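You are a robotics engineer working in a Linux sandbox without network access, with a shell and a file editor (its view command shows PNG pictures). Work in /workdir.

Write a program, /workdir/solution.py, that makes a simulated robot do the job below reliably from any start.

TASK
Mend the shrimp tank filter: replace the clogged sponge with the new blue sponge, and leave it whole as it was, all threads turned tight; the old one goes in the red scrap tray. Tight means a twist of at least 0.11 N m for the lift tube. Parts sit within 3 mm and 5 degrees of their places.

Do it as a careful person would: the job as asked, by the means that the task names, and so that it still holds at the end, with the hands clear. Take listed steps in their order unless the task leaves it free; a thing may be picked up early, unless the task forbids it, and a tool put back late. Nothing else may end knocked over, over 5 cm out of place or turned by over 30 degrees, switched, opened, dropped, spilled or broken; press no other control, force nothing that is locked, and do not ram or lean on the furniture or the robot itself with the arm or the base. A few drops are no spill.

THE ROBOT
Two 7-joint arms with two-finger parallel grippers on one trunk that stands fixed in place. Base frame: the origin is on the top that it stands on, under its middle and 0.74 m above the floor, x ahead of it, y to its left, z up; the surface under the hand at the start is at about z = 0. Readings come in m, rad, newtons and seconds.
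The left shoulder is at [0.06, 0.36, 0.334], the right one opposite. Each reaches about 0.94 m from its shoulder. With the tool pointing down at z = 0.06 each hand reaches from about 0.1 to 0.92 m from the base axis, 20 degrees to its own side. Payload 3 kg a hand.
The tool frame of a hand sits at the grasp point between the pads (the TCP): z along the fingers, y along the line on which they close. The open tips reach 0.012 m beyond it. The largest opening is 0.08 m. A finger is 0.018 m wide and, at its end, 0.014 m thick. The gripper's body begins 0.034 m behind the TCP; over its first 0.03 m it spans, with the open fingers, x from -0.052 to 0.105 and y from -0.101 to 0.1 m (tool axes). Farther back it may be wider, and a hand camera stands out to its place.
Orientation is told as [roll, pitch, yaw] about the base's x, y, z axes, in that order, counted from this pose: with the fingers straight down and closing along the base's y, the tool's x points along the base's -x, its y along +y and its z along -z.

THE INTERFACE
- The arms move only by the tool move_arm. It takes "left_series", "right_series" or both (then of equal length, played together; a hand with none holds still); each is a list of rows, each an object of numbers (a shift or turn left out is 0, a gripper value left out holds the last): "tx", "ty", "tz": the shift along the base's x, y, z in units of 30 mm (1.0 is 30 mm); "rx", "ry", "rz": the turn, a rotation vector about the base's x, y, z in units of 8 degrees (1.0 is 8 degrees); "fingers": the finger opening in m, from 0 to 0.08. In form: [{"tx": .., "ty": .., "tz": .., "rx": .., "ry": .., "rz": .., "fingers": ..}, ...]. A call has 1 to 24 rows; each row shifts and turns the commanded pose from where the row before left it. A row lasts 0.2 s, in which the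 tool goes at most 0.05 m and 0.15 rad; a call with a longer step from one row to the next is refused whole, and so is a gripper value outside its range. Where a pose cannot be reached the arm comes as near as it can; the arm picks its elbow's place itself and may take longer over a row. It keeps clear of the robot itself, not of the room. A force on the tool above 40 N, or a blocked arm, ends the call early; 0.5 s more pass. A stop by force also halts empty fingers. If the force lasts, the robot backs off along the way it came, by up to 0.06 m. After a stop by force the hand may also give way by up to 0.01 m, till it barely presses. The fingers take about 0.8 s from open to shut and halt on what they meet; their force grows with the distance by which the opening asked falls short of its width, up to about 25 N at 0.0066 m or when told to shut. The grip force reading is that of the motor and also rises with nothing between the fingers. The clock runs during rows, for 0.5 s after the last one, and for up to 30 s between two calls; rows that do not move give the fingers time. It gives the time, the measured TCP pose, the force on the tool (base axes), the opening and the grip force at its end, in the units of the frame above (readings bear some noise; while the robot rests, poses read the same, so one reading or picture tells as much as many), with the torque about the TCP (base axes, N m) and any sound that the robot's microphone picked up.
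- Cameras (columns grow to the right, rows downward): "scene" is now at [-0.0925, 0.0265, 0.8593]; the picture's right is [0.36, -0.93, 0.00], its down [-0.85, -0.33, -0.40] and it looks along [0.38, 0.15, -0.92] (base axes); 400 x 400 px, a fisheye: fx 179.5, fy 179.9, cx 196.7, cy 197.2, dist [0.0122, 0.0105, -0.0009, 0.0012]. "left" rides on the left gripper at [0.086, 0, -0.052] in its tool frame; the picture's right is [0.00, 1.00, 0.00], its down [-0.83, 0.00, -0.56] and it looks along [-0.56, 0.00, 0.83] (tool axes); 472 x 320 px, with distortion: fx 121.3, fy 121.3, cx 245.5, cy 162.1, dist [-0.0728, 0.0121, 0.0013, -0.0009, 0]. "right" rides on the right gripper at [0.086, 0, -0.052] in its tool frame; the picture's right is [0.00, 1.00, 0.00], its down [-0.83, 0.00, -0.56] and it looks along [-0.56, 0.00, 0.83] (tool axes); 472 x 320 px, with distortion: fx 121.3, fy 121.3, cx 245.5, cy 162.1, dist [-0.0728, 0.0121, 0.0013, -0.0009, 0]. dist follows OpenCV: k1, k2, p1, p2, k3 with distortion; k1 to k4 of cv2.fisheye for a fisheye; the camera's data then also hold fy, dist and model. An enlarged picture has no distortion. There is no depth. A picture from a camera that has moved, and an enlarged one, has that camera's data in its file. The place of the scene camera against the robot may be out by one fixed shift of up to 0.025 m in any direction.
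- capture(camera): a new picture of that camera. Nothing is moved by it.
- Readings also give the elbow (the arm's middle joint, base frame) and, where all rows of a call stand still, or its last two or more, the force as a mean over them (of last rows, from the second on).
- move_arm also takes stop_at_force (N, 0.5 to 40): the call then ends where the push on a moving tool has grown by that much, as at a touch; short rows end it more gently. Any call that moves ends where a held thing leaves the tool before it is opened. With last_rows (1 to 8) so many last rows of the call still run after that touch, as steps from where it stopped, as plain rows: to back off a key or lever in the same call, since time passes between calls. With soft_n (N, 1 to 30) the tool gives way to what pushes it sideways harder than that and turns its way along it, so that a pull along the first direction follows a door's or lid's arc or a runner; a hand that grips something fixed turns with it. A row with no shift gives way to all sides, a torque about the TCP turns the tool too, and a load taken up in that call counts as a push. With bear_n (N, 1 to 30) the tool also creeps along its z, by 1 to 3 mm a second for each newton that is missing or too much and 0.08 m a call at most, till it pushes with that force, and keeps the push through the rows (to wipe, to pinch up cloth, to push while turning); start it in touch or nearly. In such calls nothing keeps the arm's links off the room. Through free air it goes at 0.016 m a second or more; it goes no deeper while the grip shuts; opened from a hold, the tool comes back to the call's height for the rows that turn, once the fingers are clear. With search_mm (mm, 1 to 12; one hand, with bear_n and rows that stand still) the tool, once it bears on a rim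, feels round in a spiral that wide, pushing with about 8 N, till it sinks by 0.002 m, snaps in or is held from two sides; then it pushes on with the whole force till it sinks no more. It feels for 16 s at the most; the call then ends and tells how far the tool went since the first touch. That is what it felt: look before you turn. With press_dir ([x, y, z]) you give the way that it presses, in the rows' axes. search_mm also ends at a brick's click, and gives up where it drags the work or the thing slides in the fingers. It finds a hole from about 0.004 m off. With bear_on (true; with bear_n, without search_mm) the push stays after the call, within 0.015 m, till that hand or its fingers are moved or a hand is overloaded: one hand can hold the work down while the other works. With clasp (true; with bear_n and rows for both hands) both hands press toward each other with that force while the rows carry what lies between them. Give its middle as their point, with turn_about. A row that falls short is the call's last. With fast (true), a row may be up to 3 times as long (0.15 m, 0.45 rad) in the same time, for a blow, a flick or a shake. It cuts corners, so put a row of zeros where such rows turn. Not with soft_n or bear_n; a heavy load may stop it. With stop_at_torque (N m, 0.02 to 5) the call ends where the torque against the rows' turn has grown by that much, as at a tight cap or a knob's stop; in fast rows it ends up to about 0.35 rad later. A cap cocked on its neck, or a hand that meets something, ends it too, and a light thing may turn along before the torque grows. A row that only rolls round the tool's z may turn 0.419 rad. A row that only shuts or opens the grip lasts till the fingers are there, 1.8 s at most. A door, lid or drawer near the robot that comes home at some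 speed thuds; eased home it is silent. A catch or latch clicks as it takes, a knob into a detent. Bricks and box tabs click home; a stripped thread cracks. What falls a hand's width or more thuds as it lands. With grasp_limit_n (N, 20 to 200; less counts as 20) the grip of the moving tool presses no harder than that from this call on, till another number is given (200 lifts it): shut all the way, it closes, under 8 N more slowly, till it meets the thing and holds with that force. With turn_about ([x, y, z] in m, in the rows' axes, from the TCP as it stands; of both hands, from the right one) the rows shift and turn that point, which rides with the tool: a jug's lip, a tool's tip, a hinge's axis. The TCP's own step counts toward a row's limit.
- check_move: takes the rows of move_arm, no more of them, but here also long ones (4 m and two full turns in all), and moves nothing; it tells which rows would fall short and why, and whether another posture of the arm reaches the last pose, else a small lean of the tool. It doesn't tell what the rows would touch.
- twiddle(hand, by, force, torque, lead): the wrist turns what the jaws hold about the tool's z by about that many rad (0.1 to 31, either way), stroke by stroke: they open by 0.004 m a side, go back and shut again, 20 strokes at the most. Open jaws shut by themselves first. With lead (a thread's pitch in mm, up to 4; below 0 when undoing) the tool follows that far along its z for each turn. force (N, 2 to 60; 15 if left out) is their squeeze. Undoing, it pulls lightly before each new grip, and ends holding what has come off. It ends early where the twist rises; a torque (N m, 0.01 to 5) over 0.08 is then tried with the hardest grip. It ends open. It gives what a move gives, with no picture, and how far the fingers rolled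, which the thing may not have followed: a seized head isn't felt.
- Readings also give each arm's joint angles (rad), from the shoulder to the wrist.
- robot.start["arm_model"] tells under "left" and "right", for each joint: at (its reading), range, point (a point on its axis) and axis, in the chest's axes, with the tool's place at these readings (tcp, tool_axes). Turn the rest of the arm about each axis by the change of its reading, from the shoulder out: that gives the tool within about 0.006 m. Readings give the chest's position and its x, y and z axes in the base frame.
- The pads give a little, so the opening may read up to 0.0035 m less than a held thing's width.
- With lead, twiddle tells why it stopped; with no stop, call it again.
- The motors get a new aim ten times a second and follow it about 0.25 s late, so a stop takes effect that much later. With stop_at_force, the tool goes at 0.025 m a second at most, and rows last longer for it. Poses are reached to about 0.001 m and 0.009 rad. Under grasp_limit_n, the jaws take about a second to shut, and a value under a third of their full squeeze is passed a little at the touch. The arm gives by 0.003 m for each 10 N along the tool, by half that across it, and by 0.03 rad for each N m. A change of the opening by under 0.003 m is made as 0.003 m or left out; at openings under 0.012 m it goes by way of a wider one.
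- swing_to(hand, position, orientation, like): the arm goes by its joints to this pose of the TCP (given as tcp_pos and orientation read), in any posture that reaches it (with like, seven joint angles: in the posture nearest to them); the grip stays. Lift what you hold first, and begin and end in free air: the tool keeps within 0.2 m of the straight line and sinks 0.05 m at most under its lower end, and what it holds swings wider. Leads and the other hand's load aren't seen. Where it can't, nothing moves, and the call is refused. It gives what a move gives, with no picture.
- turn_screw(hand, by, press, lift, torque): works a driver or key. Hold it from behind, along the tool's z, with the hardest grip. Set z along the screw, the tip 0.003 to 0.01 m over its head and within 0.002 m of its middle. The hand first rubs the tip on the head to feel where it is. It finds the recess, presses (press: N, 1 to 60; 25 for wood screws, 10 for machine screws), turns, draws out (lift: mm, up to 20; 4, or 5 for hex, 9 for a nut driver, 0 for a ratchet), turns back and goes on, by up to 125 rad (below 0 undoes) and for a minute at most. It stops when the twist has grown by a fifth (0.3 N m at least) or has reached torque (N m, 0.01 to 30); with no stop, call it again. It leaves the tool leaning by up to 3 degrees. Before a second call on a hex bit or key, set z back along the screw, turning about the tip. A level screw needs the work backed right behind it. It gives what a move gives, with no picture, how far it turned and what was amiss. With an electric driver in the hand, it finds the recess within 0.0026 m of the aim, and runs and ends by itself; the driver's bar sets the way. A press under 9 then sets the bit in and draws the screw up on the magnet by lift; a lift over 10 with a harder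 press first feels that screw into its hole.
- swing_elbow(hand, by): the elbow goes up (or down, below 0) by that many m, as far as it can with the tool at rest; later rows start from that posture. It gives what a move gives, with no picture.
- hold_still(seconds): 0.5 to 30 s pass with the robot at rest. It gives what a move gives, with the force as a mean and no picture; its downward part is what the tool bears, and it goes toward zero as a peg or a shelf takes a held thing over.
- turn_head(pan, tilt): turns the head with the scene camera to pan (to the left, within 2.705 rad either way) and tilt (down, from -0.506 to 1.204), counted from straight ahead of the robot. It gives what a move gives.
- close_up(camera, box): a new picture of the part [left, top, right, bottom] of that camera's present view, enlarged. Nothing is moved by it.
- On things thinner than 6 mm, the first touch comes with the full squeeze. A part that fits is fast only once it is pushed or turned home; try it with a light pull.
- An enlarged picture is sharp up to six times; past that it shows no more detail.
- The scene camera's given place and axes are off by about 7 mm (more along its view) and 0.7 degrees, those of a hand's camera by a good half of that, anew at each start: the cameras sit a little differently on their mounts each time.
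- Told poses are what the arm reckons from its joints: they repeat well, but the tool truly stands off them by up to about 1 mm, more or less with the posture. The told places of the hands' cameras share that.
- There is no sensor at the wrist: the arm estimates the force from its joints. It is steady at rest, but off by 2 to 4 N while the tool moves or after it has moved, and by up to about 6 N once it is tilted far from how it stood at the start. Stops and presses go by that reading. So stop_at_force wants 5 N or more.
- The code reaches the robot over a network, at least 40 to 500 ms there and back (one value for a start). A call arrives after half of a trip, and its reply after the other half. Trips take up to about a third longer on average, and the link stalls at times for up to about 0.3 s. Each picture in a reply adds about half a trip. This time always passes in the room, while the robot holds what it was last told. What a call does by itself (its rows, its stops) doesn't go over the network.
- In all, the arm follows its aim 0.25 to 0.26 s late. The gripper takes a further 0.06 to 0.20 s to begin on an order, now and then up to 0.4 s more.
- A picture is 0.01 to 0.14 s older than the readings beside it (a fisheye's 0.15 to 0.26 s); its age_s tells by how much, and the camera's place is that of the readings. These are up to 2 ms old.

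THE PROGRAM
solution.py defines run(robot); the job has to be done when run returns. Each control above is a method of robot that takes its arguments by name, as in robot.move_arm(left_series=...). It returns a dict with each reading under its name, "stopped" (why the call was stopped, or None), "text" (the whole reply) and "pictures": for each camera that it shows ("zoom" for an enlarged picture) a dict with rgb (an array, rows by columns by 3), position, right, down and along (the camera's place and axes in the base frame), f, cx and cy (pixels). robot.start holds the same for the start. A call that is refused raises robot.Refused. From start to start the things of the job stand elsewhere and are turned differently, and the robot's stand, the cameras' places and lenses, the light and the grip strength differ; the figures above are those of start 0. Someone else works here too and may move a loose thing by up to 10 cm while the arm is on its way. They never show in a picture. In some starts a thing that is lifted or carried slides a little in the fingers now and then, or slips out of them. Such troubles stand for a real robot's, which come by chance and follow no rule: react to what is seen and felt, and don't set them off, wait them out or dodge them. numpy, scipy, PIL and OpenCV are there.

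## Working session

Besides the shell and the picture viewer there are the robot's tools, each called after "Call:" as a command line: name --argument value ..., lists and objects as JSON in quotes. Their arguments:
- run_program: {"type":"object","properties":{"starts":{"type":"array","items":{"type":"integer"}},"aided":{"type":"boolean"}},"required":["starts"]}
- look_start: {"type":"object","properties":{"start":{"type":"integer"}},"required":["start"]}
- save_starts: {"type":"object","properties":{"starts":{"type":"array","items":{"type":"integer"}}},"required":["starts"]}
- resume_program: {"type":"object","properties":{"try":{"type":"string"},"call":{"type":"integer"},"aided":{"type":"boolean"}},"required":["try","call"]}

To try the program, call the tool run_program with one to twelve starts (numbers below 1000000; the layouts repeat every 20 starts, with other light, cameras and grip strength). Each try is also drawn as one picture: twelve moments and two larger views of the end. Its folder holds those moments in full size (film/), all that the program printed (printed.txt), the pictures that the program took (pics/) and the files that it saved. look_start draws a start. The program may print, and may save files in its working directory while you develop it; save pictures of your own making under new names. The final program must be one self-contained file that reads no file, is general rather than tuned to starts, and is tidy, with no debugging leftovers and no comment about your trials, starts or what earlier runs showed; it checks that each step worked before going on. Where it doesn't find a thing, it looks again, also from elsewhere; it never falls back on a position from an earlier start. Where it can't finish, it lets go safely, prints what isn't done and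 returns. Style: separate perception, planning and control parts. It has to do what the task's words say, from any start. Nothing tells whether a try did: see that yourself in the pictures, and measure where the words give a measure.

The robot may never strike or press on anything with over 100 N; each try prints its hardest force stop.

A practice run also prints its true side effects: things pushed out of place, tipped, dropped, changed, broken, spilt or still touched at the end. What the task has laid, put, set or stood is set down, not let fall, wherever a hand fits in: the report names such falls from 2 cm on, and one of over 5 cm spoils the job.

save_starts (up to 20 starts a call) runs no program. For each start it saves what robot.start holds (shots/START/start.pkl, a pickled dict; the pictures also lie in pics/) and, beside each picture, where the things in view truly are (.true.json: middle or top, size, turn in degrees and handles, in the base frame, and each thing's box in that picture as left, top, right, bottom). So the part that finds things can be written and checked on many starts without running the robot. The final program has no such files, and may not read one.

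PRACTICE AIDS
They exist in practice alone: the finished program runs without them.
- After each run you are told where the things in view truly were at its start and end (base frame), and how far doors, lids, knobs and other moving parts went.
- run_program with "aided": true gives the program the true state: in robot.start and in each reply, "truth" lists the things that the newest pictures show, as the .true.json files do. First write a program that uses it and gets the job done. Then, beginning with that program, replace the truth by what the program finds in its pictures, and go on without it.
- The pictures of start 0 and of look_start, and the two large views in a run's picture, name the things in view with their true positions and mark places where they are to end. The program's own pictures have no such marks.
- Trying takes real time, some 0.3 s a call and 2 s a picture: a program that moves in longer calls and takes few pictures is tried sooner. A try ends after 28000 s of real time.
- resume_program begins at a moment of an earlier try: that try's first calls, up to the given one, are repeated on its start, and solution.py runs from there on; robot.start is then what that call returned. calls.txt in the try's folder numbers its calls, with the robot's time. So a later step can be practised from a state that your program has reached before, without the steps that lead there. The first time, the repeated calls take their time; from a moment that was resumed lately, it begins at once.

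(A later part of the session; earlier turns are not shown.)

```bash
cd /workdir && sed -n 291,570p src/f_job.py
```

```text
        if side is not part:
            raise Setback(f"the {part.name} lies the other way up")

    def close_in(self, part, options, opening):
        """Brings the open jaws round a part, by eye, and tells whether there was a way."""
        world, body = self.world, self.world.body_of(part)
        on_stem = world.on_stem(body.pos)
        rise = max(0.05, STEM_TOP + 0.01 - body.pos[2]) if on_stem else 0.05
        poses = rank_poses(world, options, hand_points(opening), rise, (part, FOOT) if on_stem else (part,))
        pose = self.approach(poses, rise, opening)
        if pose is None:
            return False
        self.arms.fingers(opening)
        self.review()
        for height, reach in [(rise, 0.014)] + [(0.0, 0.008)] * (not on_stem):
            self.measure(part, reach)
            last, body = body, world.body_of(part)
            shift, alike = middle(part, body) - middle(part, last), body.axes[:, 2] @ last.axes[:, 2]
            if np.linalg.norm(shift) > reach or (abs(alike) if part.soft else alike) < math.cos(deg(12)):
                raise Setback(f"the {part.name} has moved")
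            if height or span(shift, 0) > 0.002:
                pose = pose._replace(pos=pose.pos + shift * [1, 1, 0])
                self.go(raised(pose, height), within=0.0008)
                self.lower(pose)
        return True

    def take(self, part):
        """Picks a part up. If it is hemmed in, it or else a neighbour is first moved away."""
        world = self.world
        if world.on_stem(world.body_of(part).pos):
            if self.pick_up(part):
                return
        elif any(self.pick_up(other) or self.drag_clear(other) for other in [part, *world.neighbours(part)]):
            return
        else:
            world.forget(part)
        raise Setback(f"there is no way to the {part.name}")

    def pick_up(self, part):
        """Takes a part so that it can be stood upright, and tells whether there was a way."""
        world, arms, body = self.world, self.arms, self.world.body_of(part)
        on_stem = world.on_stem(body.pos)
        options = [option for hold in holds_for(part, on_stem) for option in upright_options(world, hold, body.pos)]
        if lean_of(body) > UPRIGHT or not self.close_in(part, options, part.grip.wide):
            if on_stem or not self.close_in(part, stand_up_options(world, part, body), part.grip.wide):
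                return False
        if part.soft and on_stem:
            arms.pinch(SLIDING_GRIP)
        else:
            arms.fingers(part.grip.shut if part.soft else 0.0)
        hold = hold_of(part, world.body_of(part), arms.pos, arms.frame)
        world.forget(part)
        if not (part.soft or self.jaws_fit(part)):
            raise Setback(f"the fingers have missed the {part.name}")
        world.hold = hold
        if part.soft and on_stem:
            self.draw_off(arms.aim)
        self.lift_clear()
        return True

    def drag_clear(self, part):
        """Moves a part in whatever grip can be had to a place with more room, and tells whether there was a way."""
        world, arms = self.world, self.arms
        if not self.close_in(part, dragging_options(world, part, world.loose[part]), 0.08):
            return False
        arms.fingers(0.0, SOFT_GRIP)
        depth = max(0.017, arms.pos[2] - hull_points(world.loose[part])[:, 2].min())
        world.cramped.append(arms.pos)
        world.forget(part)
        self.rise(0.04)
        pose = self.hover_over_free_spot(Hold(part, -depth * arms.frame[2], arms.aim.tilt), 0.08)
        self.line(pose, stop_at_force=6)
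        arms.fingers(0.08)
        self.rise(0.05)
        return True

    def turn_over(self):
        """Takes the upturned plate off the stem from the side, so that the hand can swing it nearly right way up."""
        world, arms = self.world, self.arms
        self.take(UPTURNED)
        world.hold = hold_of(PLATE, upended(UPTURNED, self.held()[0], PLATE.shape), arms.pos, arms.frame)

    def draw_off(self, start):
        """Draws a sponge up the shank in a grip too light to clamp it there, and then takes it firmly."""
        world, arms, part = self.world, self.arms, self.world.hold.part
        for _ in range(4):
            short = SHOULDER + 0.011 - self.held()[0].pos[2]
            if arms.squeeze > CLAMPING:
                break
            if short < 0.009:
                arms.fingers(part.grip.shut)
                if arms.squeeze < CLAMPING:
                    return
                break
            self.line(raised(arms.aim, short), speed=0.08)
            self.check_hold()
        arms.line(start, stop_at_force=8)
        world.hold = None
        raise Setback(f"the {part.name} clings to the stem")

    def set_down(self, pose):
        """Sets the held part down from where it hovers over a pose, and sees where it has come to stand."""
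        world, part = self.world, self.world.hold.part
        spot = held_body(resting_hold(world.hold), pose.pos, tool_axes(pose.heading, pose.tilt)).pos
        self.review()
        self.check_hold()
        pose = placing(resting_hold(world.hold), spot, pose.heading)
        upright = abs(pose.tilt - world.hold.tilt) < deg(20)
        self.go(raised(pose, max(0.01, self.arms.pos[2] - pose.pos[2])))
        self.touch_down(pose)
        self.release(0.05)
        if part is OLD:
            world.laid_in_tray = world.in_tray(spot)
        if upright:
            world.loose[part] = standing(part.shape, spot)
            self.measure(part, 0.008)

    def hover_over_free_spot(self, hold, opening):
        for spot in free_spots(self.world, hold.part):
            poses = rank_poses(self.world, upright_options(self.world, hold, spot), self.cloud(opening), 0.03)
            pose = self.approach(poses, 0.03, opening)
            if pose is not None:
                return pose
        raise Setback(f"there is no place for the {hold.part.name}")

    def park(self):
        hold = resting_hold(self.world.hold)
        self.set_down(self.hover_over_free_spot(hold, release_opening(hold.part)))

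    def scrap(self):
        world, opening = self.world, release_opening(OLD)
        poses = rank_poses(world, tray_options(world, resting_hold(world.hold)), self.cloud(opening), 0.0, least=0.001)
        pose = self.approach(poses, 0.045)
        if pose is not None:
            self.set_down(pose)
        elif abs(world.hold.tilt) > deg(25):
            self.park()
        else:
            raise Setback("there is no way into the tray")

    def feel_down(self, heading, top, bottom):
        """Takes the held part's underside down the stem between two heights, trying round about if it catches."""
        world = self.world
        for nudge in NUDGES:
            self.go(placing(world.hold, world.filter + nudge + UP * top, heading), within=0.0007, speed=0.02)
            free = self.line(placing(world.hold, world.filter + nudge + UP * bottom, heading), speed=0.01, stop_at_force=6)
            if world.hold.part.soft or not free:
                self.check_hold()
            if free and self.held()[0].pos[2] < bottom + 0.0035:
                return nudge
            self.rise(max(0.0, top - self.held()[0].pos[2]), speed=0.02)
            if not fit_for_stem(world, world.hold):
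                break
        raise Setback(f"the {world.hold.part.name} does not go on the stem")

    def lead_down(self, heading):
        """Eases the grip on a sponge while it rests on the stem's shoulder, and wiggles it on and down the shank."""
        world, arms, hold = self.world, self.arms, self.world.hold
        arms.line(placing(hold, world.filter + 0.003 * level(heading) + UP * (SHOULDER - 0.0005), heading), speed=0.02)
        arms.fingers(SLIDING_GRIP)
        sway = 0.0012 * level(heading + math.pi / 2)
        arms.play([placing(hold, world.filter + sway * math.sin(k * math.pi / 2) + UP * (SHOULDER - 0.001 * k), heading)
                   for k in range(9)])
        match = self.match_hold()
        if match.score > GOOD_MATCH + 0.05 and match.body.pos[2] < SHOULDER - 0.003 and arms.squeeze < CLAMPING:
            seat = placing(hold, world.filter + UP * hold.part.seat, heading)
            for _ in range(3):
                if arms.line(seat, stop_at_force=8) != "slip":
                    break

    def mount(self):
        world, arms, part = self.world, self.arms, self.world.hold.part
        above = STEM_TOP + 0.008
        rise = above - part.seat
        options = upright_options(world, world.hold, world.filter + UP * part.seat)
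        if part is TUBE:
            options = [(placing(world.hold, world.filter + UP * part.seat, self.twist_range()[1]), 0.0)]
        poses = rank_poses(world, options, hand_points(release_opening(part)), rise, (FOOT,))
        pose = next((p for p in varied(poses) if self.route(raised(p, rise), [p]) is not None), None)
        if pose is None:
            raise Setback(f"there is no way to the stem for the {part.name}")
        hover = raised(pose, rise)
        sidesteps = [0.06 * level(pose.heading + deg(a)) for a in (180, 135, 225, 90, 270)] if part.soft else []
        if not any(self.visit(hover._replace(pos=hover.pos + step)) for step in sidesteps + [np.zeros(3)]):
            raise Setback(f"there is no way to the stem for the {part.name}")
        self.check_hold()
        self.review()
        self.check_filter()
        if not self.visit(placing(world.hold, world.filter + UP * above, pose.heading)):
            raise Setback(f"there is no way to the stem for the {part.name}")
        self.check_hold()
        if not fit_for_stem(world, world.hold):
            return
        if part is TUBE:
            nudge = self.feel_down(pose.heading, above, STEM_TOP - 0.0025)
            self.touch_down(placing(world.hold, world.filter + nudge + UP * (part.seat + THREAD_LENGTH), pose.heading))
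            world.stack.append(TUBE)
            world.tube_rise = THREAD_LENGTH
            return self.tighten()
        if part.soft:
            self.feel_down(pose.heading, above, SHOULDER + 0.006)
            self.lead_down(pose.heading)
        else:
            nudge = self.feel_down(pose.heading, above, SHOULDER - 0.007)
            self.touch_down(placing(world.hold, world.filter + nudge + UP * part.seat, pose.heading))
        self.release(max(0.03, pose.pos[2] + rise - arms.pos[2]))
        self.spot_on_stem(part)
        if part not in world.stack:
            raise Setback(f"the {part.name} is not in its place")

    # ---- the end, and setbacks

    def inspect(self):
        """Stands clear, and sees that the filter is whole and the clogged sponge still in the tray."""
        if not any(self.visit(pose) for pose in LOOKOUTS):
            raise Setback("there is no way to stand clear")
        self.review()
        self.check_filter()
        self.checked = True

    def back_off(self):
        """After a setback: frees the hand and lifts it to where it can look about."""
        world, arms = self.world, self.arms
        arms.sync()
        if world.hold and (world.hold.part in world.stack or (world.hold.part.soft and arms.squeeze > CLAMPING)):
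            world.hold = None
        if world.hold:
            self.lift_clear()
            return
        arms.fingers(min(0.08, max(0.05, arms.opening + 0.016)))
        near_filter = world.filter is not None and span(arms.pos, world.filter) < 0.06
        self.rise(max(0.0, (0.225 if near_filter else 0.11) - arms.pos[2]))

    def undone(self):
        world = self.world
        left = [] if world.scrapped() else ["the clogged sponge is not in the scrap tray"]
        left += [f"the {part.name} is not in its place" for part in REBUILT if part not in world.stack]
        return left + ([] if world.tight else ["the lift tube is not tightened over the new sponge"])

    def give_up(self):
        """Leaves nothing in the hand."""
        try:
            self.back_off()
            if self.world.hold:
                self.park()
        except (Setback, self.robot.Refused):
            self.arms.sync()
            if self.world.hold:
                self.arms.line(raised(self.arms.aim, 0.002 - hull_points(self.held()[0])[:, 2].min()), stop_at_force=6)
                self.arms.fingers(0.08)
                self.arms.line(raised(self.arms.aim, 0.08))

    def do(self):
        setbacks, shaken = Counter(), False
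        for _ in range(200):
            step = self.back_off if shaken else self.next_step()
            if step is None or max(setbacks.values(), default=0) > 8:
                break
            try:
                step()
                shaken = False
            except (Setback, self.robot.Refused) as setback:
                print(f"Setback: {setback}.")
                setbacks[str(setback)] += 1
                shaken = True
        if self.undone():
            self.give_up()
            print("Not done: " + "; ".join(self.undone()) + ".")
        else:
            print("The filter is mended and the clogged sponge is in the scrap tray.")


def run(robot):
    Job(robot).do()
```

```bash
cd /workdir && cat src/b1_fit.py src/b2_find.py
```

```text
# ======================================================================================
# Perception
# ======================================================================================

# The result of laying a model on a picture: where it is and how well its edges match, from 0 to 1.
Match = namedtuple("Match", "body score")


def sample(image, pixels):
    """The image's values at pixels given as an array of (column, row) pairs."""
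    count = pixels.size // 2
    grid = np.resize(pixels.astype(np.float32), (count // 256 + 1, 256, 2))
    values = cv2.remap(image, grid, None, cv2.INTER_LINEAR, borderMode=cv2.BORDER_REPLICATE)
    return values.reshape(-1, image.shape[2])[:count].reshape(pixels.shape[:-1] + image.shape[2:])


class View:
    """One picture of the hand's camera, and how the hand stood for it."""

    def __init__(self, picture, tool_pos, tool_frame, opening, mount):
        self.picture = picture
        self.tool_pos, self.tool_frame, self.opening = tool_pos, tool_frame, opening
        self.image = cv2.GaussianBlur(np.asarray(picture["rgb"], np.float32), (0, 0), 0.9)
        self.size = np.array(self.image.shape[1::-1])
        self.grains = {}
        self.seat_camera(mount)

    def seat_camera(self, mount):
        """Corrects the told place of the camera by the mount's shift and turn, in the camera's axes."""
        told = np.column_stack([self.picture[k] for k in ("right", "down", "along")])
        self.pos = self.picture["position"] + told @ mount[:3]
        self.axes = told @ turned(mount[3:])

    def project(self, points):
        p = self.picture
        local = (points - self.pos) @ self.axes
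        x, y = (np.clip(local[..., k] / np.maximum(local[..., 2], 1e-4), -3.0, 3.0) for k in (0, 1))
        if p.get("dist") is not None:
            k1, k2, p1, p2, k3 = p["dist"]
            rr = x * x + y * y
            gain = 1 + rr * (k1 + rr * (k2 + rr * k3))
            x, y = x * gain + 2 * p1 * x * y + p2 * (rr + 2 * x * x), y * gain + 2 * p2 * x * y + p1 * (rr + 2 * y * y)
        return np.stack([p["cx"] + p["f"] * x, p["cy"] + p.get("fy", p["f"]) * y], -1)

    def scale(self, point):
        """Pixels to the metre at a point."""
        return self.picture["f"] / max((point - self.pos) @ self.axes[:, 2], 0.02)

    def shows(self, points, bodies=()):
        """Which points lie in the frame and are hidden neither by the hand nor by the bodies."""
        pixels = self.project(points)
        seen = ((pixels > 2) & (pixels < self.size - 3)).all(1)
        start = (points - self.tool_pos) @ self.tool_frame
        ray = (self.pos - points) @ self.tool_frame + 1e-9
        for box in hand_boxes(self.opening)[:6]:
            a, b = (box[:, 0] - 0.002 - start) / ray, (box[:, 1] + 0.002 - start) / ray
            seen &= np.minimum(a, b).max(1).clip(0) >= np.maximum(a, b).min(1).clip(None, 1)
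        for body in bodies:
            inverse = np.linalg.inv(body.axes).T
            start, ray = (points - body.pos) @ inverse, (self.pos - points) @ inverse + 1e-9
            nearest = -(start[:, :2] * ray[:, :2]).sum(1) / (ray[:, :2] ** 2).sum(1)
            for bore, radius, bottom, top in body.shape.solids:
                enter, leave = np.sort([(z - start[:, 2]) / ray[:, 2] for z in (bottom + 2e-4, top - 2e-4)], 0).clip(0, 1)
                off = [span(start + t[:, None] * ray, 0) for t in (enter, leave, np.clip(nearest, enter, leave))]
                seen &= ~((leave > enter) & (off[2] < radius - 2e-4) & (np.maximum(off[0], off[1]) > bore + 2e-4))
        return seen

    def grain(self, blur):
        """At each pixel the direction of the edge there, as a doubled angle, shrunk where it is faint."""
        blur = max(1, round(blur))
        if blur not in self.grains:
            image = np.sqrt(self.image + 4) * 16
            dx, dy = (cv2.Sobel(image, -1, *order, scale=1 / 8) for order in ((1, 0), (0, 1)))
            tensor = np.dstack([(dx * dx - dy * dy).sum(2), (2 * dx * dy).sum(2), (dx * dx + dy * dy).sum(2)])
            tensor = cv2.GaussianBlur(tensor, (0, 0), blur)
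            self.grains[blur] = tensor[..., :2] / (tensor[..., 2:] + 3 * np.median(tensor[..., 2]))
        return self.grains[blur]


def outline(view, body, others=()):
    """The visible rims and side lines of a body: points and their tangents, in the body's own frame."""
    points, tangents = [], []
    for radius, height in body.shape.rims:
        a = np.linspace(0, 2 * math.pi, int(24 + 1400 * radius), endpoint=False)
        points.append(np.c_[radius * np.cos(a), radius * np.sin(a), np.full(len(a), height)])
        tangents.append(np.c_[-np.sin(a), np.cos(a), np.zeros(len(a))])
    eye = np.linalg.solve(body.axes, view.pos - body.pos)
    for _, radius, bottom, top in body.shape.solids:
        steep = span(eye, 0) / np.linalg.norm(eye - UP * top)
        heights = np.linspace(bottom, top, int((top - bottom) * steep / 0.002) + 2)[1:-1]
        if span(eye, 0) > 1.2 * radius and len(heights):
            for side in (-1, 1):
                a = math.atan2(eye[1], eye[0]) + side * math.acos(radius / span(eye, 0))
                points.append(radius * level(a) + heights[:, None] * UP)
                tangents.append(np.tile(UP, (len(heights), 1)))
    points, tangents = np.vstack(points), np.vstack(tangents)
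    seen = view.shows(body.pos + points @ body.axes.T, [body, *others])
    return points[seen], tangents[seen]


def trace(view, bodies, blockers=()):
    """The bodies' outlines in a view: own-frame points for each body, room points, pixel normals."""
    own, points, tips = [], [], []
    for k, body in enumerate(bodies):
        local, tangents = outline(view, body, [*bodies[:k], *bodies[k + 1:], *blockers])
        own.append(local)
        points.append(body.pos + local @ body.axes.T)
        tips.append(points[-1] + 1e-4 * tangents @ body.axes.T)
    points = np.vstack(points)
    along = view.project(np.vstack(tips)) - view.project(points)
    return own, points, np.c_[along[:, 1], -along[:, 0]] / (np.linalg.norm(along, axis=1, keepdims=True) + 1e-12)


def edge_scores(view, bodies, shifts, blur, blockers=()):
    """How well the picture's edges run along the bodies' outline, for each shift of the bodies."""
    _, points, normals = trace(view, bodies, blockers)
    if len(points) < 15:
        return np.zeros(len(shifts))
    grain = sample(view.grain(blur * view.scale(points.mean(0))), view.project(points + shifts[:, None]))
    doubled = np.c_[normals[:, 0] ** 2 - normals[:, 1] ** 2, 2 * normals[:, 0] * normals[:, 1]]
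    return (grain * doubled).sum(2).mean(1)


def shift_grid(reach, step, *directions):
    ticks = np.arange(-reach, reach + step / 2, step)
    return np.stack(np.meshgrid(*[ticks] * len(directions)), -1).reshape(-1, len(directions)) @ np.array(directions)


def find_edges(view, pixels, normals, reach):
    """The strongest nearby edge along each normal, to a fraction of a pixel, and its weight."""
    steps = np.arange(-math.ceil(reach) - 1, math.ceil(reach) + 1.1, 0.5)
    line = pixels[:, None] + steps[:, None] * normals[:, None]
    sideways = normals[:, None, ::-1] * [1, -1]
    profile = sum(sample(view.image, line + k * sideways) for k in (-1.5, 0.0, 1.5)) / 3
    slope = np.linalg.norm(profile[:, 2:] - profile[:, :-2], axis=2)
    before, at, after = slope[:, :-2], slope[:, 1:-1], slope[:, 2:]
    merit = np.where((at >= before) & (at > after), at, 0) * np.exp(-(steps[2:-2] / reach) ** 2)
    pick = np.arange(len(pixels)), merit.argmax(1)
    offset = steps[2:-2][pick[1]] + 0.25 * (before - after)[pick] / np.minimum((before - 2 * at + after)[pick], -1e-6)
    weight = np.where(merit[pick] > 0, at[pick] ** 2 / (at[pick] ** 2 + 9), 0)
    return pixels + np.where(weight > 0, offset, 0)[:, None] * normals, weight


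def fit_edges(views, place, spread, blockers=(), start=0.0, reaches=(0.002, 0.001, 0.0006, 0.0004)):
    """Finds the numbers for which place(numbers, k), a list of bodies, lies on the edges of view k.

    The numbers are expected to lie within their spread of zero.
    """
    spread = np.array(spread, float)
    x = start / spread
    for reach in reaches:
        marks = []
        for k, view in enumerate(views):
            own, points, normals = trace(view, place(x * spread, k), blockers)
            if len(points) >= 15:
                pixels = max(1.5, reach * view.scale(points.mean(0)))
                marks.append((k, own, normals, pixels / 3, *find_edges(view, view.project(points), normals, pixels)))
        if not marks:
            break

        def misses(y):
            found = []
            for k, own, normals, unit, edges, _ in marks:
                points = np.vstack([b.pos + local @ b.axes.T for b, local in zip(place(y * spread, k), own)])
                found.append(((views[k].project(points) - edges) * normals).sum(1) / unit)
            return np.concatenate(found)

        miss = misses(x)
        slopes = np.column_stack([(misses(x + 0.01 * e) - miss) / 0.01 for e in np.eye(len(x))])
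        step = np.zeros(len(x))
        for _ in range(6):
            weight = 0.3 * np.concatenate([m[5] for m in marks]) / (1 + (miss + slopes @ step) ** 2)
            step = -np.linalg.solve((slopes.T * weight) @ slopes + np.eye(len(x)), (slopes.T * weight) @ miss + x)
        x = x + step
    return x * spread


def judged(view, bodies, blockers=()):
    return Match(bodies[0], edge_scores(view, bodies, np.zeros((1, 3)), 0.0, blockers)[0])


def moved(bodies, shift):
    return [b._replace(pos=b.pos + shift) for b in bodies]


def fit_level(view, bodies, reach, blockers=(), rise=1e-6):
    """Slides bodies over the table, by up to reach, until they lie on the picture's edges."""
    step = max(0.001, 1 / view.scale(bodies[0].pos), reach / 12)
    shifts = shift_grid(reach, step, level(0), level(math.pi / 2))
    bodies = moved(bodies, shifts[edge_scores(view, bodies, shifts, 0.7 * step, blockers).argmax()])
    shift = fit_edges([view], lambda x, _: moved(bodies, x), [0.003, 0.003, rise], blockers)
    return judged(view, moved(bodies, shift), blockers)


def resting(part, spot, azimuth, lean):
    """A part with its middle over a spot, leaning toward an azimuth and just touching the spot's level."""
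    axes = turned(lean * level(azimuth + math.pi / 2))
    body = Body(part.shape, spot - axes[:, 2] * part.height / 2, axes)
    return body._replace(pos=body.pos + UP * (spot[2] - hull_points(body)[:, 2].min()))


def fit_loose(view, part, spot, reach, blockers=()):
    """Finds a part near a spot, whether it stands there or has fallen over."""
    upright = fit_level(view, [standing(part.shape, spot)], reach, blockers)
    if upright.score > 0.72:
        return upright
    leans = [deg(15), deg(35), deg(60), deg(96 if part is TUBE else 90)]
    guesses = [resting(part, spot, a, lean) for lean in leans for a in np.arange(0, 2 * math.pi, deg(15))]
    shifts = shift_grid(reach, 0.002, level(0), level(math.pi / 2))
    scores = np.array([edge_scores(view, [guess], shifts, 0.0015, blockers) for guess in guesses])
    matches = [upright._replace(score=upright.score + 0.05)]
    for k in np.argsort(-scores.max(1))[:5]:
        guess = guesses[k]
        centre = middle(part, guess) + shifts[scores[k].argmax()]

        def place(x, _):
            axes = turned(guess.axes[:, :2] @ x[3:]) @ guess.axes
            return [Body(part.shape, centre + x[:3] - axes[:, 2] * part.height / 2, axes)]

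        numbers = fit_edges([view], place, [0.003, 0.003, 0.003, 0.15, 0.15], blockers,
                            reaches=(0.003, 0.002, 0.002, 0.001, 0.0006))
        matches.append(judged(view, place(numbers, 0), blockers))
    return max(matches, key=lambda m: m.score)


def fit_held(view, part, guess, blockers=(), wide=False):
    """Finds a part between the fingers, where it may have slid or turned about the line of the grip."""
    x, y, z = view.tool_frame.T
    axis = guess.axes[:, 2] - y * (guess.axes[:, 2] @ y)
    axis /= np.linalg.norm(axis)
    squash = min(1.0, view.opening / (2 * part.radius)) if part.soft else 1.0

    def posed(shift, lean, roll=0.0, wider=0.0, longer=0.0):
        turn = turned(y * lean + np.cross(y, axis) * roll)
        axes = turn @ np.column_stack([np.cross(y, axis) * (1 + longer), y * (squash + wider), axis])
        return Body(part.shape, view.tool_pos + shift + turn @ (guess.pos - view.tool_pos), axes)

    shifts = shift_grid(0.016 if wide else 0.004, 0.001, x, z)
    leans = np.arange(-deg(40), deg(41), deg(5)) if wide else [0.0]
    scores = np.array([edge_scores(view, [posed(0, lean)], shifts, 0.0007, blockers) for lean in leans])
    soft = 0.02 if part.soft else 1e-6
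    matches = []
    for k in np.argsort(-scores.max(1))[:3]:
        shift, lean = shifts[scores[k].argmax()], leans[k]
        place = lambda v, _: [posed(shift + view.tool_frame @ v[:3], lean + v[3], *v[4:])]
        numbers = fit_edges([view], place, [0.003, 0.002, 0.003, 0.05, 0.01, soft, soft], blockers)
        matches.append(judged(view, place(numbers, 0), blockers))
    return max(matches, key=lambda m: m.score)


def fit_mount(views, bodies):
    """Finds how the camera truly sits on the hand from several views of the filter as it stands.

    The numbers are the mount's shift and turn, the filter's shift, and a small shift for each view,
    as the arm's told poses are a little off.
    """
    spread = np.array([0.003] * 3 + [0.006] * 3 + [0.01] * 2 + [0.0003] * (3 * len(views)))
    shifts = shift_grid(0.016, 0.002, *np.eye(3))
    ends = bodies[0].pos + UP * np.array([[0.0], [STEM_TOP]])
    seen = [view.project(ends + shifts[edge_scores(view, bodies, shifts, 0.0014).argmax()]) for view in views]

    def shift_in(x, k):
        views[k].seat_camera(x[:6])
        return np.r_[x[6:8], 0] + x[8 + 3 * k:11 + 3 * k]

    def misses(y):
        pixels = [view.project(ends + shift_in(y * spread, k)) for k, view in enumerate(views)]
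        return np.r_[y, np.ravel([(a - b) / view.scale(ends[0]) / 0.0015 for a, b, view in zip(pixels, seen, views)])]

    def place(x, k):
        return moved(bodies, shift_in(x, k))

    rough = least_squares(misses, np.zeros(len(spread)), loss="soft_l1").x * spread
    x = fit_edges(views, place, spread, start=rough, reaches=(0.003, 0.002, 0.002, 0.001, 0.0006, 0.0004, 0.0004))
    return x[:6], [judged(view, place(x, k)) for k, view in enumerate(views)]


# Tests on the redness, blueness and lightness of a place, each as a logarithm against the bare table's.
COLOURS = {
    "bare": lambda r, b, light: (abs(r) < 0.05) & (abs(b) < 0.06),
    "red": lambda r, b, light: r > 0.55,
    "blue": lambda r, b, light: (r < -0.35) & (b > 0.65),
    "green": lambda r, b, light: (r < -0.5) & (b < 0.55) & (light > -1.8),
    "brown": lambda r, b, light: (r > 0.03) & (r < 0.45) & (b < -0.25),
    "white": lambda r, b, light: (abs(r) < 0.15) & (b > 0.06) & (b < 0.35) & (light > -0.3),
    "grey": lambda r, b, light: (abs(r) < 0.25) & (b > 0.06) & (b < 0.4) & (light < -0.2),
    "dark": lambda r, b, light: (r < 0.1) & (b < 0.75) & ((light < -0.75) | ((b > 0.06) & (light < -0.35))),
}


def tints(view, points):
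    red, green, blue = np.log(sample(view.image, view.project(points)) + 4).T
    return np.column_stack([red - green, blue - (red + green) / 2, (red + green + blue) / 3])


class Table:
    """A map of the table top, drawn from wide views by the table's own colour."""

    CELL = 0.005

    def __init__(self):
        x, y = np.meshgrid(np.arange(-0.1, 0.95, self.CELL), np.arange(-0.6, 0.75, self.CELL), indexing="ij")
        self.cells = np.column_stack([x.ravel(), y.ravel(), np.zeros(x.size)])
        self.bare = np.zeros(x.shape, bool)
        self.layers = []
        self.room = np.zeros(x.shape)
        self.patch = self.cells[span(self.cells, [0.33, -0.05, 0.0]) < 0.25][::7]

    def coloured(self, view, colour, points):
        """Which of the points a wide view shows in that colour."""
        patch = self.patch[view.shows(self.patch)]
        if len(patch) < 30:
            return np.zeros(len(points), bool)
        seen = view.shows(points)
        if seen.any():
            seen[seen] = COLOURS[colour](*(tints(view, points[seen]) - np.median(tints(view, patch), axis=0)).T)
        return seen

    def layer(self, view, colour, height):
        return self.coloured(view, colour, self.cells + UP * height).reshape(self.bare.shape)

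    def add(self, view):
        self.layers.append((view, self.layer(view, "bare", 0.0)))
        self.bare |= self.layers[-1][1]

    def settle(self, bodies, covered):
        """Works out the free top by a vote of the views. The (place, radius) pairs in covered belong to it."""
        votes = sum(np.where(bare, 1, -1) * view.shows(self.cells, bodies).reshape(bare.shape) for view, bare in self.layers)
        top = self.bare & (votes >= 0)
        for pos, radius in covered:
            top |= (span(self.cells, pos) < radius).reshape(top.shape)
        labels, count = ndimage.label(ndimage.binary_opening(top, iterations=2))
        if not count:
            raise Setback("the table is not seen")
        top = ndimage.binary_fill_holes(labels == np.bincount(labels[labels > 0]).argmax())
        self.room = (ndimage.distance_transform_edt(top) - ndimage.distance_transform_edt(~top)) * self.CELL
        self.patch = self.cells[(self.bare & (self.room > 0.02)).ravel()][::7]

    def room_at(self, points):
        """How far inside the free top the points lie, as seen from above."""
        index = np.round((points[:, :2] - self.cells[0, :2]) / self.CELL).astype(int)
        return self.room[tuple(np.clip(index, 0, np.array(self.room.shape) - 1).T)]

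    def spots(self, view, colour, radius, height, known=()):
        """Where things of that colour and size seem to stand among the known bodies, the likeliest first."""
        layer = self.layer(view, colour, height)
        layer[layer] = view.shows(self.cells[layer.ravel()], known)
        blobs = ndimage.gaussian_filter(layer.astype(float), 0.6 * radius / self.CELL)
        around = ndimage.gaussian_filter(self.bare.astype(float), (0.03 + radius) / self.CELL)
        on_table = (around > 0.25) & (self.room > -0.01)
        peaks = np.flatnonzero((blobs == ndimage.maximum_filter(blobs, 9)) & (blobs > 0.15) & on_table)
        return self.cells[peaks[np.argsort(-(blobs * around).ravel()[peaks])]]

    def find_tray(self, view):
        """The tray's middle and the azimuth of its long side, or None."""
        for spot in self.spots(view, "red", 0.05, TRAY_RIM / 2)[:2]:
            points = spot + shift_grid(0.12, 0.002, level(0), level(math.pi / 2))
            red = self.coloured(view, "red", points + UP * TRAY_RIM) & self.coloured(view, "red", points + UP * TRAY_FLOOR)
            red = ndimage.binary_opening(red.reshape(math.isqrt(len(red)), -1), iterations=1).ravel()
            if red.sum() > 1000:
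                middle, sides, angle = cv2.minAreaRect(points[red, :2].astype(np.float32) * 1000)
                if np.abs(np.sort(sides)[::-1] / 2000 - TRAY_HALF).max() < 0.008:
                    return Tray(np.r_[middle, 0.0] / 1000, deg(angle if sides[0] > sides[1] else angle + 90))
        return None
```

```bash
cd /workdir && cat dev.py devv.py t_plan2.py resume.py src/z_dev.py src/x_drop.py src/x_move.py tr.sh build.py
```

```text
import json,glob,os,numpy as np,cv2
def load(path):
    c=json.load(open(path[:-4]+'.json')); c={k:(np.array(v) if isinstance(v,list) else v) for k,v in c.items()}
    c['rgb']=cv2.imread(path)[...,::-1].copy(); return c
import pickle
def log(run):
    L=pickle.load(open(f'/workdir/runs/{run}/log.pkl','rb'))
    for i,e in enumerate(L):
        e['pic']['rgb']=cv2.imdecode(e['jpg'],1); e['i']=i
    return L
from dev import *
from mont import montage
import sys
exec(''.join(open('/workdir/src/'+f).read() for f in ('a_head.py','b1_fit.py','b2_find.py')))
np.set_printoptions(precision=2,suppress=True,linewidth=200)
NAME={'lift tube':TUBE,'filter top plate':PLATE,'top plate':PLATE,'white sponge':WHITE,'clogged sponge':OLD,'blue sponge':NEW}
TN={TUBE:'lift tube',PLATE:'filter top plate',WHITE:'white sponge',OLD:'clogged sponge',NEW:'blue sponge'}
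def view(e,m=np.zeros(6)): return View(e['pic'],e['pos'],e['axes'],e['opening'],m)
def foot(e): return np.array([*e['truth']['sponge filter foot']['centre'][:2],0])
def base(e,p): return np.array(e['truth'][TN[p]]['centre'])-UP*p.height/2
def stack(e): return [NAME[n] for n in e['stack']]
def draw(v,bodies,blockers=(),k=2):
    im=cv2.resize(np.ascontiguousarray(v.picture['rgb'][...,::-1]),None,fx=k,fy=k,interpolation=2)
    im=(255*(im/255.)**0.75).astype('u1')
    for u in v.project(trace(v,bodies,blockers)[1]): cv2.circle(im,tuple(((u+.5)*k-.5).round().astype(int)),1,(255,0,255),-1)
    return im

SURV=['%s_start%d'%('013' if s<30 else '014',s) for s in range(20,40)]
import pickle, zlib, time, solution as S
from solution import *
st = pickle.loads(zlib.decompress(pickle.load(open('runs/023_start46/states.pkl','rb'))[143]))
w = World(st['start']); vars(w).update(st['w']); w.tray = Tray(*st['tray']); w.stack=[NEW,WHITE]; w.table.room = st['room']/1000; w.table.bare=st['bare']
print(w.filter, w.fits_next(PLATE), w.fits_next(TUBE), w.missing())
for h in holds_for(UPTURNED, True):
    t=time.time(); ps = rank_poses(w, upright_options(w,h,w.filter+UP*PLATE.seat), hand_points(.08), .05, (UPTURNED,FOOT)); print(len(ps), [round(math.degrees(p.heading-w.bearing(p.pos))) for p in varied(ps)], time.time()-t)
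    p=ps[0]; F=tool_axes(p.heading,p.tilt); hp=hold_of(PLATE, upended(UPTURNED, held_body(h,p.pos,F), PLATE.shape), p.pos, F); r=resting_hold(hp); print(math.degrees(hp.tilt), math.degrees(r.tilt), placing(r,np.zeros(3),0).pos)
for part in (OLD,WHITE,PLATE,TUBE,UPTURNED): print(part.name, resting_hold(usual_hold(part)).tilt)
for part in (TUBE, NEW, WHITE):
  for r in (0.07,0.1,0.2):
    out=[]
    for az in range(0,360,45):
        b = resting(part, w.filter + r*level(deg(-70)), deg(az), deg(96 if part is TUBE else 90)); w.loose={part:b}
        t=time.time(); o=stand_up_options(w,part,b); ps=rank_poses(w,o,hand_points(part.grip.wide),.05,(part,)); t1=time.time()-t
        d=dragging_options(w,part,b); ds=rank_poses(w,d,hand_points(.08),.05,(part,))
        out.append('%d/%d%s d%d/%d'%(len(ps),len(o), '(%d,%d)'%(math.degrees(ps[0].heading-w.bearing(ps[0].pos)),math.degrees(ps[0].tilt)) if ps else '', len(ds),len(d)))
    print(part.name,r,' | '.join(out), '%.1f %.1f'%(t1,time.time()-t))
"""python3 resume.py RUN:CALL [RUN:CALL...] [extra src...]: dev build that restores the job's state of RUN at CALL (nearest by TCP)"""
import sys, pickle, base64, subprocess
subprocess.run(['python3', 'build.py', 'z_dev'] + [a for a in sys.argv[1:] if ':' not in a])
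st = [(int(n), base64.b64encode(pickle.load(open('runs/%s/states.pkl' % r, 'rb'))[int(n)]).decode()) for r, n in (a.split(':') for a in sys.argv[1:] if ':' in a)]
open('solution.py', 'a').write('\nSTATE = %r\n' % st)


# ---------------- development wrapper (never part of the final file) ----------------
import pickle, traceback, time
np.set_printoptions(precision=1, suppress=True, linewidth=200)
TN = {TUBE: 'lift tube', PLATE: 'filter top plate', WHITE: 'white sponge', OLD: 'clogged sponge', NEW: 'blue sponge', UPTURNED: 'filter top plate'}
class Spy:
    def __init__(s, robot):
        s.r = robot; s.start = robot.start; s.Refused = robot.Refused; s.truth = {}; s.clock = 0; s.log = []; s.lines = []; s.job = None; s.n = 0; s.tag = []; s.brief = []; s.states = {}
        s.note(robot.start)
    def note(s, r):
        for x in r.get('truth') or []: s.truth[x['name']] = x
        s.clock = r.get('clock', s.clock)
    def say(s, *a): s.lines.append('%4d %6.1f %s%s' % (s.n, s.clock, ' ' * len(s.tag), ' '.join(map(str, a))))
    def __getattr__(s, name):
        def call(**kw):
            s.n += 1; r = getattr(s.r, name)(**kw); s.note(r)
            if name == 'hold_still' and kw['seconds'] == 0.8 or name == 'move_arm' and (kw.get('right_series') or [{}])[0].get('fingers', 0) == SLIDING_GRIP: s.say('JAW', kw.get('right_series'), r['right_opening'], r['right_finger_force'], 'stopped' if r.get('stopped') else '')
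            elif r.get('stopped'): s.say('STOP', name, {k: v for k, v in kw.items() if 'series' not in k}, r['stopped'][:70], r['right_tcp_pos'], r['right_force'])
            for key, c in (r.get('pictures') or {}).items():
                j = s.job; a = j.arms; w = j.world
                s.log.append(dict(tag='/'.join(s.tag), n=s.n, pic={k: v for k, v in c.items() if k != 'rgb'}, jpg=cv2.imencode('.png', c['rgb'])[1], truth=dict(s.truth), fresh=[x['name'] for x in r.get('truth') or []],
                                  pos=a.pos, axes=a.frame, opening=a.opening, held=w.hold and pn(w.hold.part), stack=[pn(p) for p in w.stack], loose={pn(p): (b.pos, b.axes) for p, b in w.loose.items()}, mount=j.eye.mount, filter=w.filter, rise=w.tube_rise))
            return r
        return call
    def t(s, name):
        x = s.truth.get(name); return x and np.array(x['centre'])
    def tb(s, name):
        x = s.truth.get(name); return '' if not x else '[%s y%d t%d]' % (x['centre'], x['yaw'], x['tilt'])
def mm(v): return np.round(np.asarray(v) * 1000, 1)
def pn(p): return 'upturned' if p is UPTURNED else p.name
PARTS = {pn(p): p for p in TN}
def snapshot(job):
    w = job.world; t = w.table; start = {k: v for k, v in job.robot.start.items() if k not in ('truth', 'text')}
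    pic = dict(start['pictures']['right']); pic['rgb'] = np.zeros_like(pic['rgb']); start['pictures'] = {'right': pic}
    import zlib
    return zlib.compress(pickle.dumps(dict(start=start, w={k: getattr(w, k) for k in 'mapped filter filter_moved tube_rise tight laid_in_tray'.split()}, tray=w.tray and tuple(w.tray), stack=[pn(p) for p in w.stack],
        loose={pn(p): (b.pos, b.axes) for p, b in w.loose.items()}, hold=w.hold and (pn(w.hold.part), w.hold.offset, w.hold.tilt), bare=t.bare, room=np.round(t.room * 1000).astype('i2'),
        j={k: getattr(job, k) for k in 'calibrated twists cocked checked'.split()}, mount=job.eye.mount, aim=tuple(job.arms.aim), frame=job.arms.aim_frame, limit=job.arms.limit)))
def restore(spy):
    import zlib, base64
    now = spy.start; STATE_N, s = min([(n, pickle.loads(zlib.decompress(base64.b64decode(x)))) for n, x in STATE], key=lambda x: np.linalg.norm(x[1]['aim'][0] - now['right_tcp_pos'])); spy.start = s['start']; job = Job(spy); w = job.world; t = w.table
    vars(w).update(s['w']); vars(job).update(s['j']); w.tray = s['tray'] and Tray(*s['tray']); w.stack = [PARTS[n] for n in s['stack']]
    w.loose = {PARTS[n]: Body(PARTS[n].shape, *v) for n, v in s['loose'].items()}; w.hold = s['hold'] and Hold(PARTS[s['hold'][0]], *s['hold'][1:])
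    t.bare, t.room = s['bare'], s['room'] / 1000; t.patch = t.cells[(t.bare & (t.room > 0.02)).ravel()][::7]
    job.eye.mount = s['mount']; a = job.arms; a.aim, a.aim_frame, a.limit = Pose(*s['aim']), s['frame'], s['limit']; spy.n = STATE_N
    a.reading = spy.hold_still(seconds=0.5)
    return job
def watch(spy, job):
    w, a = job.world, job.arms
    def err(part, body):
        t = spy.t(TN[part]); return '' if t is None else 'err %s tilt %.0f/%d' % (mm(middle(part, body) - t), math.degrees(lean_of(body)), spy.truth[TN[part]]['tilt'])
    def ferr():
        t = spy.t('sponge filter foot'); return '' if t is None or w.filter is None else 'ferr %s y%d' % (mm((w.filter - t)[:2]), spy.truth['sponge filter foot']['yaw'])
    def rel(p): return p and 'rel %d tilt %d at %s' % (round(math.degrees(p.heading - w.bearing(p.pos))), round(math.degrees(p.tilt)), mm(p.pos))
    def hold():
        h = w.hold
        return h and '%s d%s tilt %.1f op %.4f f%.1f %s' % (h.part.name, mm((h.offset - usual_hold(h.part).offset) @ tool_axes(0, h.part.grip.tilt).T), math.degrees(h.tilt), a.opening, a.squeeze, err(h.part, job.held()[0]))
    after = dict(lead_down=lambda r, *x: '%s op %.4f f%.1f z %.4f' % (spy.tb(TN[w.hold.part]), a.opening, a.squeeze, a.pos[2]), screw_on=lambda r, *x: r, check_hold=lambda r, *x: hold(), match_filter=lambda r, *x: 'score %.2f' % r[1].score, check_filter=lambda r, *x: ferr(),
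                 match_part=lambda r, p, *x: '%s score %.2f %s' % (pn(r[0]), r[1].score, err(r[0], r[1].body)), match_on_stem=lambda r, v, p, *x: '%s score %.2f z %.4f %s' % (pn(p), r.score, r.body.pos[2], err(p, r.body)),
                 approach=lambda r, *x: rel(r), twist=lambda r, *x: '%s slid %.1f head %d z %.4f F %.1f T %s' % (r[0], 1000 * r[1], math.degrees(a.aim.heading), a.pos[2], a.reading['right_force'][2], a.reading['right_wrist_torque'][2]),
                 measure_tube=lambda r, *x: 'rise %.4f %s' % (w.tube_rise, spy.tb('lift tube')), tube_comes_off=lambda r, *x: r, feel_down=lambda r, *x: mm(r),
                 calibrate=lambda r: '%s %s %s range %s' % (mm(job.eye.mount[:3]), np.round(np.degrees(job.eye.mount[3:]), 2).tolist(), ferr(), np.degrees(np.array(job.twists[1:]) - w.bearing(w.filter))),
                 survey=lambda r: '%s tray %s far %d' % (ferr(), None if spy.t('red scrap tray') is None else mm((w.tray.pos - spy.t('red scrap tray'))[:2]), len(job.far_views)))
    for name in list(after) + 'search draw_off drag_clear turn_over unscrew tighten take park scrap mount inspect back_off give_up review spot_on_stem spot_part'.split():
        def wrapped(*x, name=name, f=getattr(job, name), **k):
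            top = not spy.tag
            if top: spy.states[spy.n] = snapshot(job)
            if top: spy.say('==', name, *[pn(p) for p in x], pn(w.hold.part) if w.hold else '')
            if name == 'drag_clear': spy.say('== drag_clear')
            spy.tag.append(name)
            try: r = f(*x, **k)
            except BaseException as e:
                if top: spy.say('!!', repr(e)[:200]); spy.brief.append('%s@%d:%s' % (name, spy.n, str(e)[:60]))
                raise
            finally: spy.tag.pop()
            if name in after: spy.say(name, after[name](r, *x))
            return r
        setattr(job, name, wrapped)
    g = globals(); fh = g['fit_held']
    def fit_held2(*x, **k):
        m = fh(*x, **k); spy.say('fit_held', '%.2f' % m.score, 'lean %.1f' % math.degrees(lean_of(m.body)), k or ''); return m
    g['fit_held'] = fit_held2
def run(robot):
    spy = Spy(robot); g = globals(); job = spy.job = restore(spy) if 'STATE' in g else Job(spy); watch(spy, job); g['print'] = lambda *x: spy.say('PRINT', *x)
    try:
        if 'PREPARE' in g: spy.tag.append('x'); PREPARE(spy, job); spy.tag.pop()
        job.do()
    except Exception:
        spy.say(traceback.format_exc()); spy.brief.append('CRASH ' + traceback.format_exc()[-300:])
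    finally:
        del g['print']
        open('trace.txt', 'w').write('\n'.join(spy.lines) + '\n'); pickle.dump(spy.log, open('log.pkl', 'wb')); pickle.dump(spy.states, open('states.pkl', 'wb'))
        cv2.imwrite('map.png', np.clip(128 + job.world.table.room * 800, 0, 255).astype('u1')[::-1, ::-1])
        print('undone', job.undone(), '|', ' | '.join(b[:45] for b in spy.brief[:10]))


DROP_SEED, DROP_MAX = 2, 2
def PREPARE(spy, job):
    w, a = job.world, job.arms
    rng = np.random.default_rng(int(spy.start['pictures']['right']['rgb'].sum()) % 100000 + DROP_SEED)
    chances = [(TUBE, 'park'), (PLATE, 'park'), (WHITE, 'park'), (OLD, 'scrap'), (NEW, 'mount'), (WHITE, 'mount'), (PLATE, 'mount'), (TUBE, 'mount')]
    p = np.array([1, 2, 1, 1.5, 1.5, 1, 2, 1.]); todo = [chances[k] for k in rng.choice(8, DROP_MAX, replace=False, p=p / p.sum())]
    follow, state = job.follow, dict(busy=False)
    def drop(h, note):
        a.fingers(0.08); a.weigh(); a.weigh(); a.fingers(0.0 if not h.part.soft else 0.046); job.eye.wide()
        spy.say('== DROP', h.part.name, note, 'at', mm(a.pos), 'r %.3f' % span(a.pos, w.filter), spy.tb(TN[h.part])); state['busy'] = False
        job.check_hold()
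        raise Setback('dropped but believed held')
    def follow2(route):
        h = w.hold
        if h and spy.tag and not state['busy'] and (h.part, spy.tag[0]) in todo and route:
            todo.remove((h.part, spy.tag[0])); state['busy'] = True
            if rng.random() < 0.3:      # just beside the stem's top
                pose = placing(h, w.filter + rng.uniform(0.006, 0.022) * level(rng.uniform(0, 2 * math.pi)) + UP * (STEM_TOP + 0.018), w.bearing(w.filter) + deg(rng.uniform(80, 120)))
                if job.visit(pose): drop(h, 'stem')
            for k in range(60):
                r = rng.uniform(0.07, 0.11) if rng.random() < 0.45 else rng.uniform(0.11, 0.22)
                pos = w.filter + r * level(rng.uniform(0, 2 * math.pi))
                if w.table.room_at(pos[None])[0] < 0.13 or span(pos, w.left_shoulder) < 0.2 or span(pos, 0) < 0.18: continue
                tilt = deg(rng.uniform(-45, -25)) if h.part.soft else deg(rng.uniform(15, 45)) if h.part is TUBE else deg(rng.uniform(100, 112)) if k < 45 else 0.5
                for z in (0.07, 0.09, 0.11, 0.13):
                    pose = Pose(pos + UP * z, w.bearing(pos) + deg(rng.uniform(60, 130) if h.part is not TUBE else rng.uniform(80, 330)), tilt)
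                    pts = placed_points(job.cloud(0.08), pose)
                    if w.clearance(pts) > 0.01 and pts[:, 2].min() > 0.02:
                        if job.visit(pose): drop(h, 'tilted')
                        break
            state['busy'] = False
        follow(route)
    job.follow = follow2


DROP_MAX = 1
PREPARE_DROP = PREPARE
def PREPARE(spy, job):
    PREPARE_DROP(spy, job)
    w = job.world
    rng = np.random.default_rng(int(spy.start['pictures']['right']['rgb'].sum()) % 100000 + 77)
    chances = [('filter', 'unscrew', None), ('filter', 'take', PLATE), ('filter', 'take', OLD), ('filter', 'mount', NEW), ('filter', 'mount', PLATE), ('tray', 'scrap', OLD), ('tray', 'scrap', OLD),
               ('part', 'take', NEW), ('part', 'take', NEW), ('part', 'take', WHITE), ('part', 'take', PLATE), ('part', 'take', TUBE)]
    todo = [chances[k] for k in rng.choice(len(chances), 3, replace=False)]
    def shift(pos, own):
        for _ in range(200):
            d = rng.uniform(0.025, 0.10) * level(rng.uniform(0, 2 * math.pi)); p = pos + d
            others = [x for x in [w.filter, w.tray.pos] + [b.pos for b in w.loose.values()] if span(x, pos) > 1e-6]
            if w.table.room_at(p[None])[0] > own and all(span(x, p) > own + 0.06 for x in others) and span(p, w.left_shoulder) > 0.17: return d
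        return np.zeros(3)
    for name in ('unscrew', 'take', 'mount', 'scrap'):
        def step(*x, name=name, f=getattr(job, name)):
            part = x[0] if x else w.hold and w.hold.part
            for c in list(todo):
                if c[1] == name and c[2] is part and (c[0] == 'part') == (name == 'take' and part in w.loose):
                    todo.remove(c)
                    if c[0] == 'filter': d = shift(w.filter, 0.075); w.filter = w.filter + d
                    elif c[0] == 'tray': d = shift(w.tray.pos, 0.09); w.tray = w.tray._replace(pos=w.tray.pos + d)
                    else: d = shift(w.loose[part].pos, 0.04); w.loose[part] = moved([w.loose[part]], d)[0]
                    spy.say('== MOVED', c[0], mm(d)); break
            return f(*x)
        setattr(job, name, step)
#!/bin/bash
# tr.sh RUN FROM TO [extra exclude regex]
awk -v a=$2 -v b=$3 '$1>=a && $1<=b' runs/$1/trace.txt | sed -E 's/^ *([0-9]+) +[0-9.]+ +/\1 /; s/stopped in row ([0-9]+) \(right hand\)://; s/the held thing left the tool.*\[(.*)\] \[/LEFT [\1] [/' | grep -vE "match_filter|fit_held|PRINT|JAW|match_on${4:+|$4}" | cut -c1-150
import sys
parts=['a_head','b1_fit','b2_find','c_plan','d_arm','e_look','f_job']+sys.argv[1:]
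open('/workdir/solution.py','w').write(''.join(open('/workdir/src/%s.py'%p).read() for p in parts))
```

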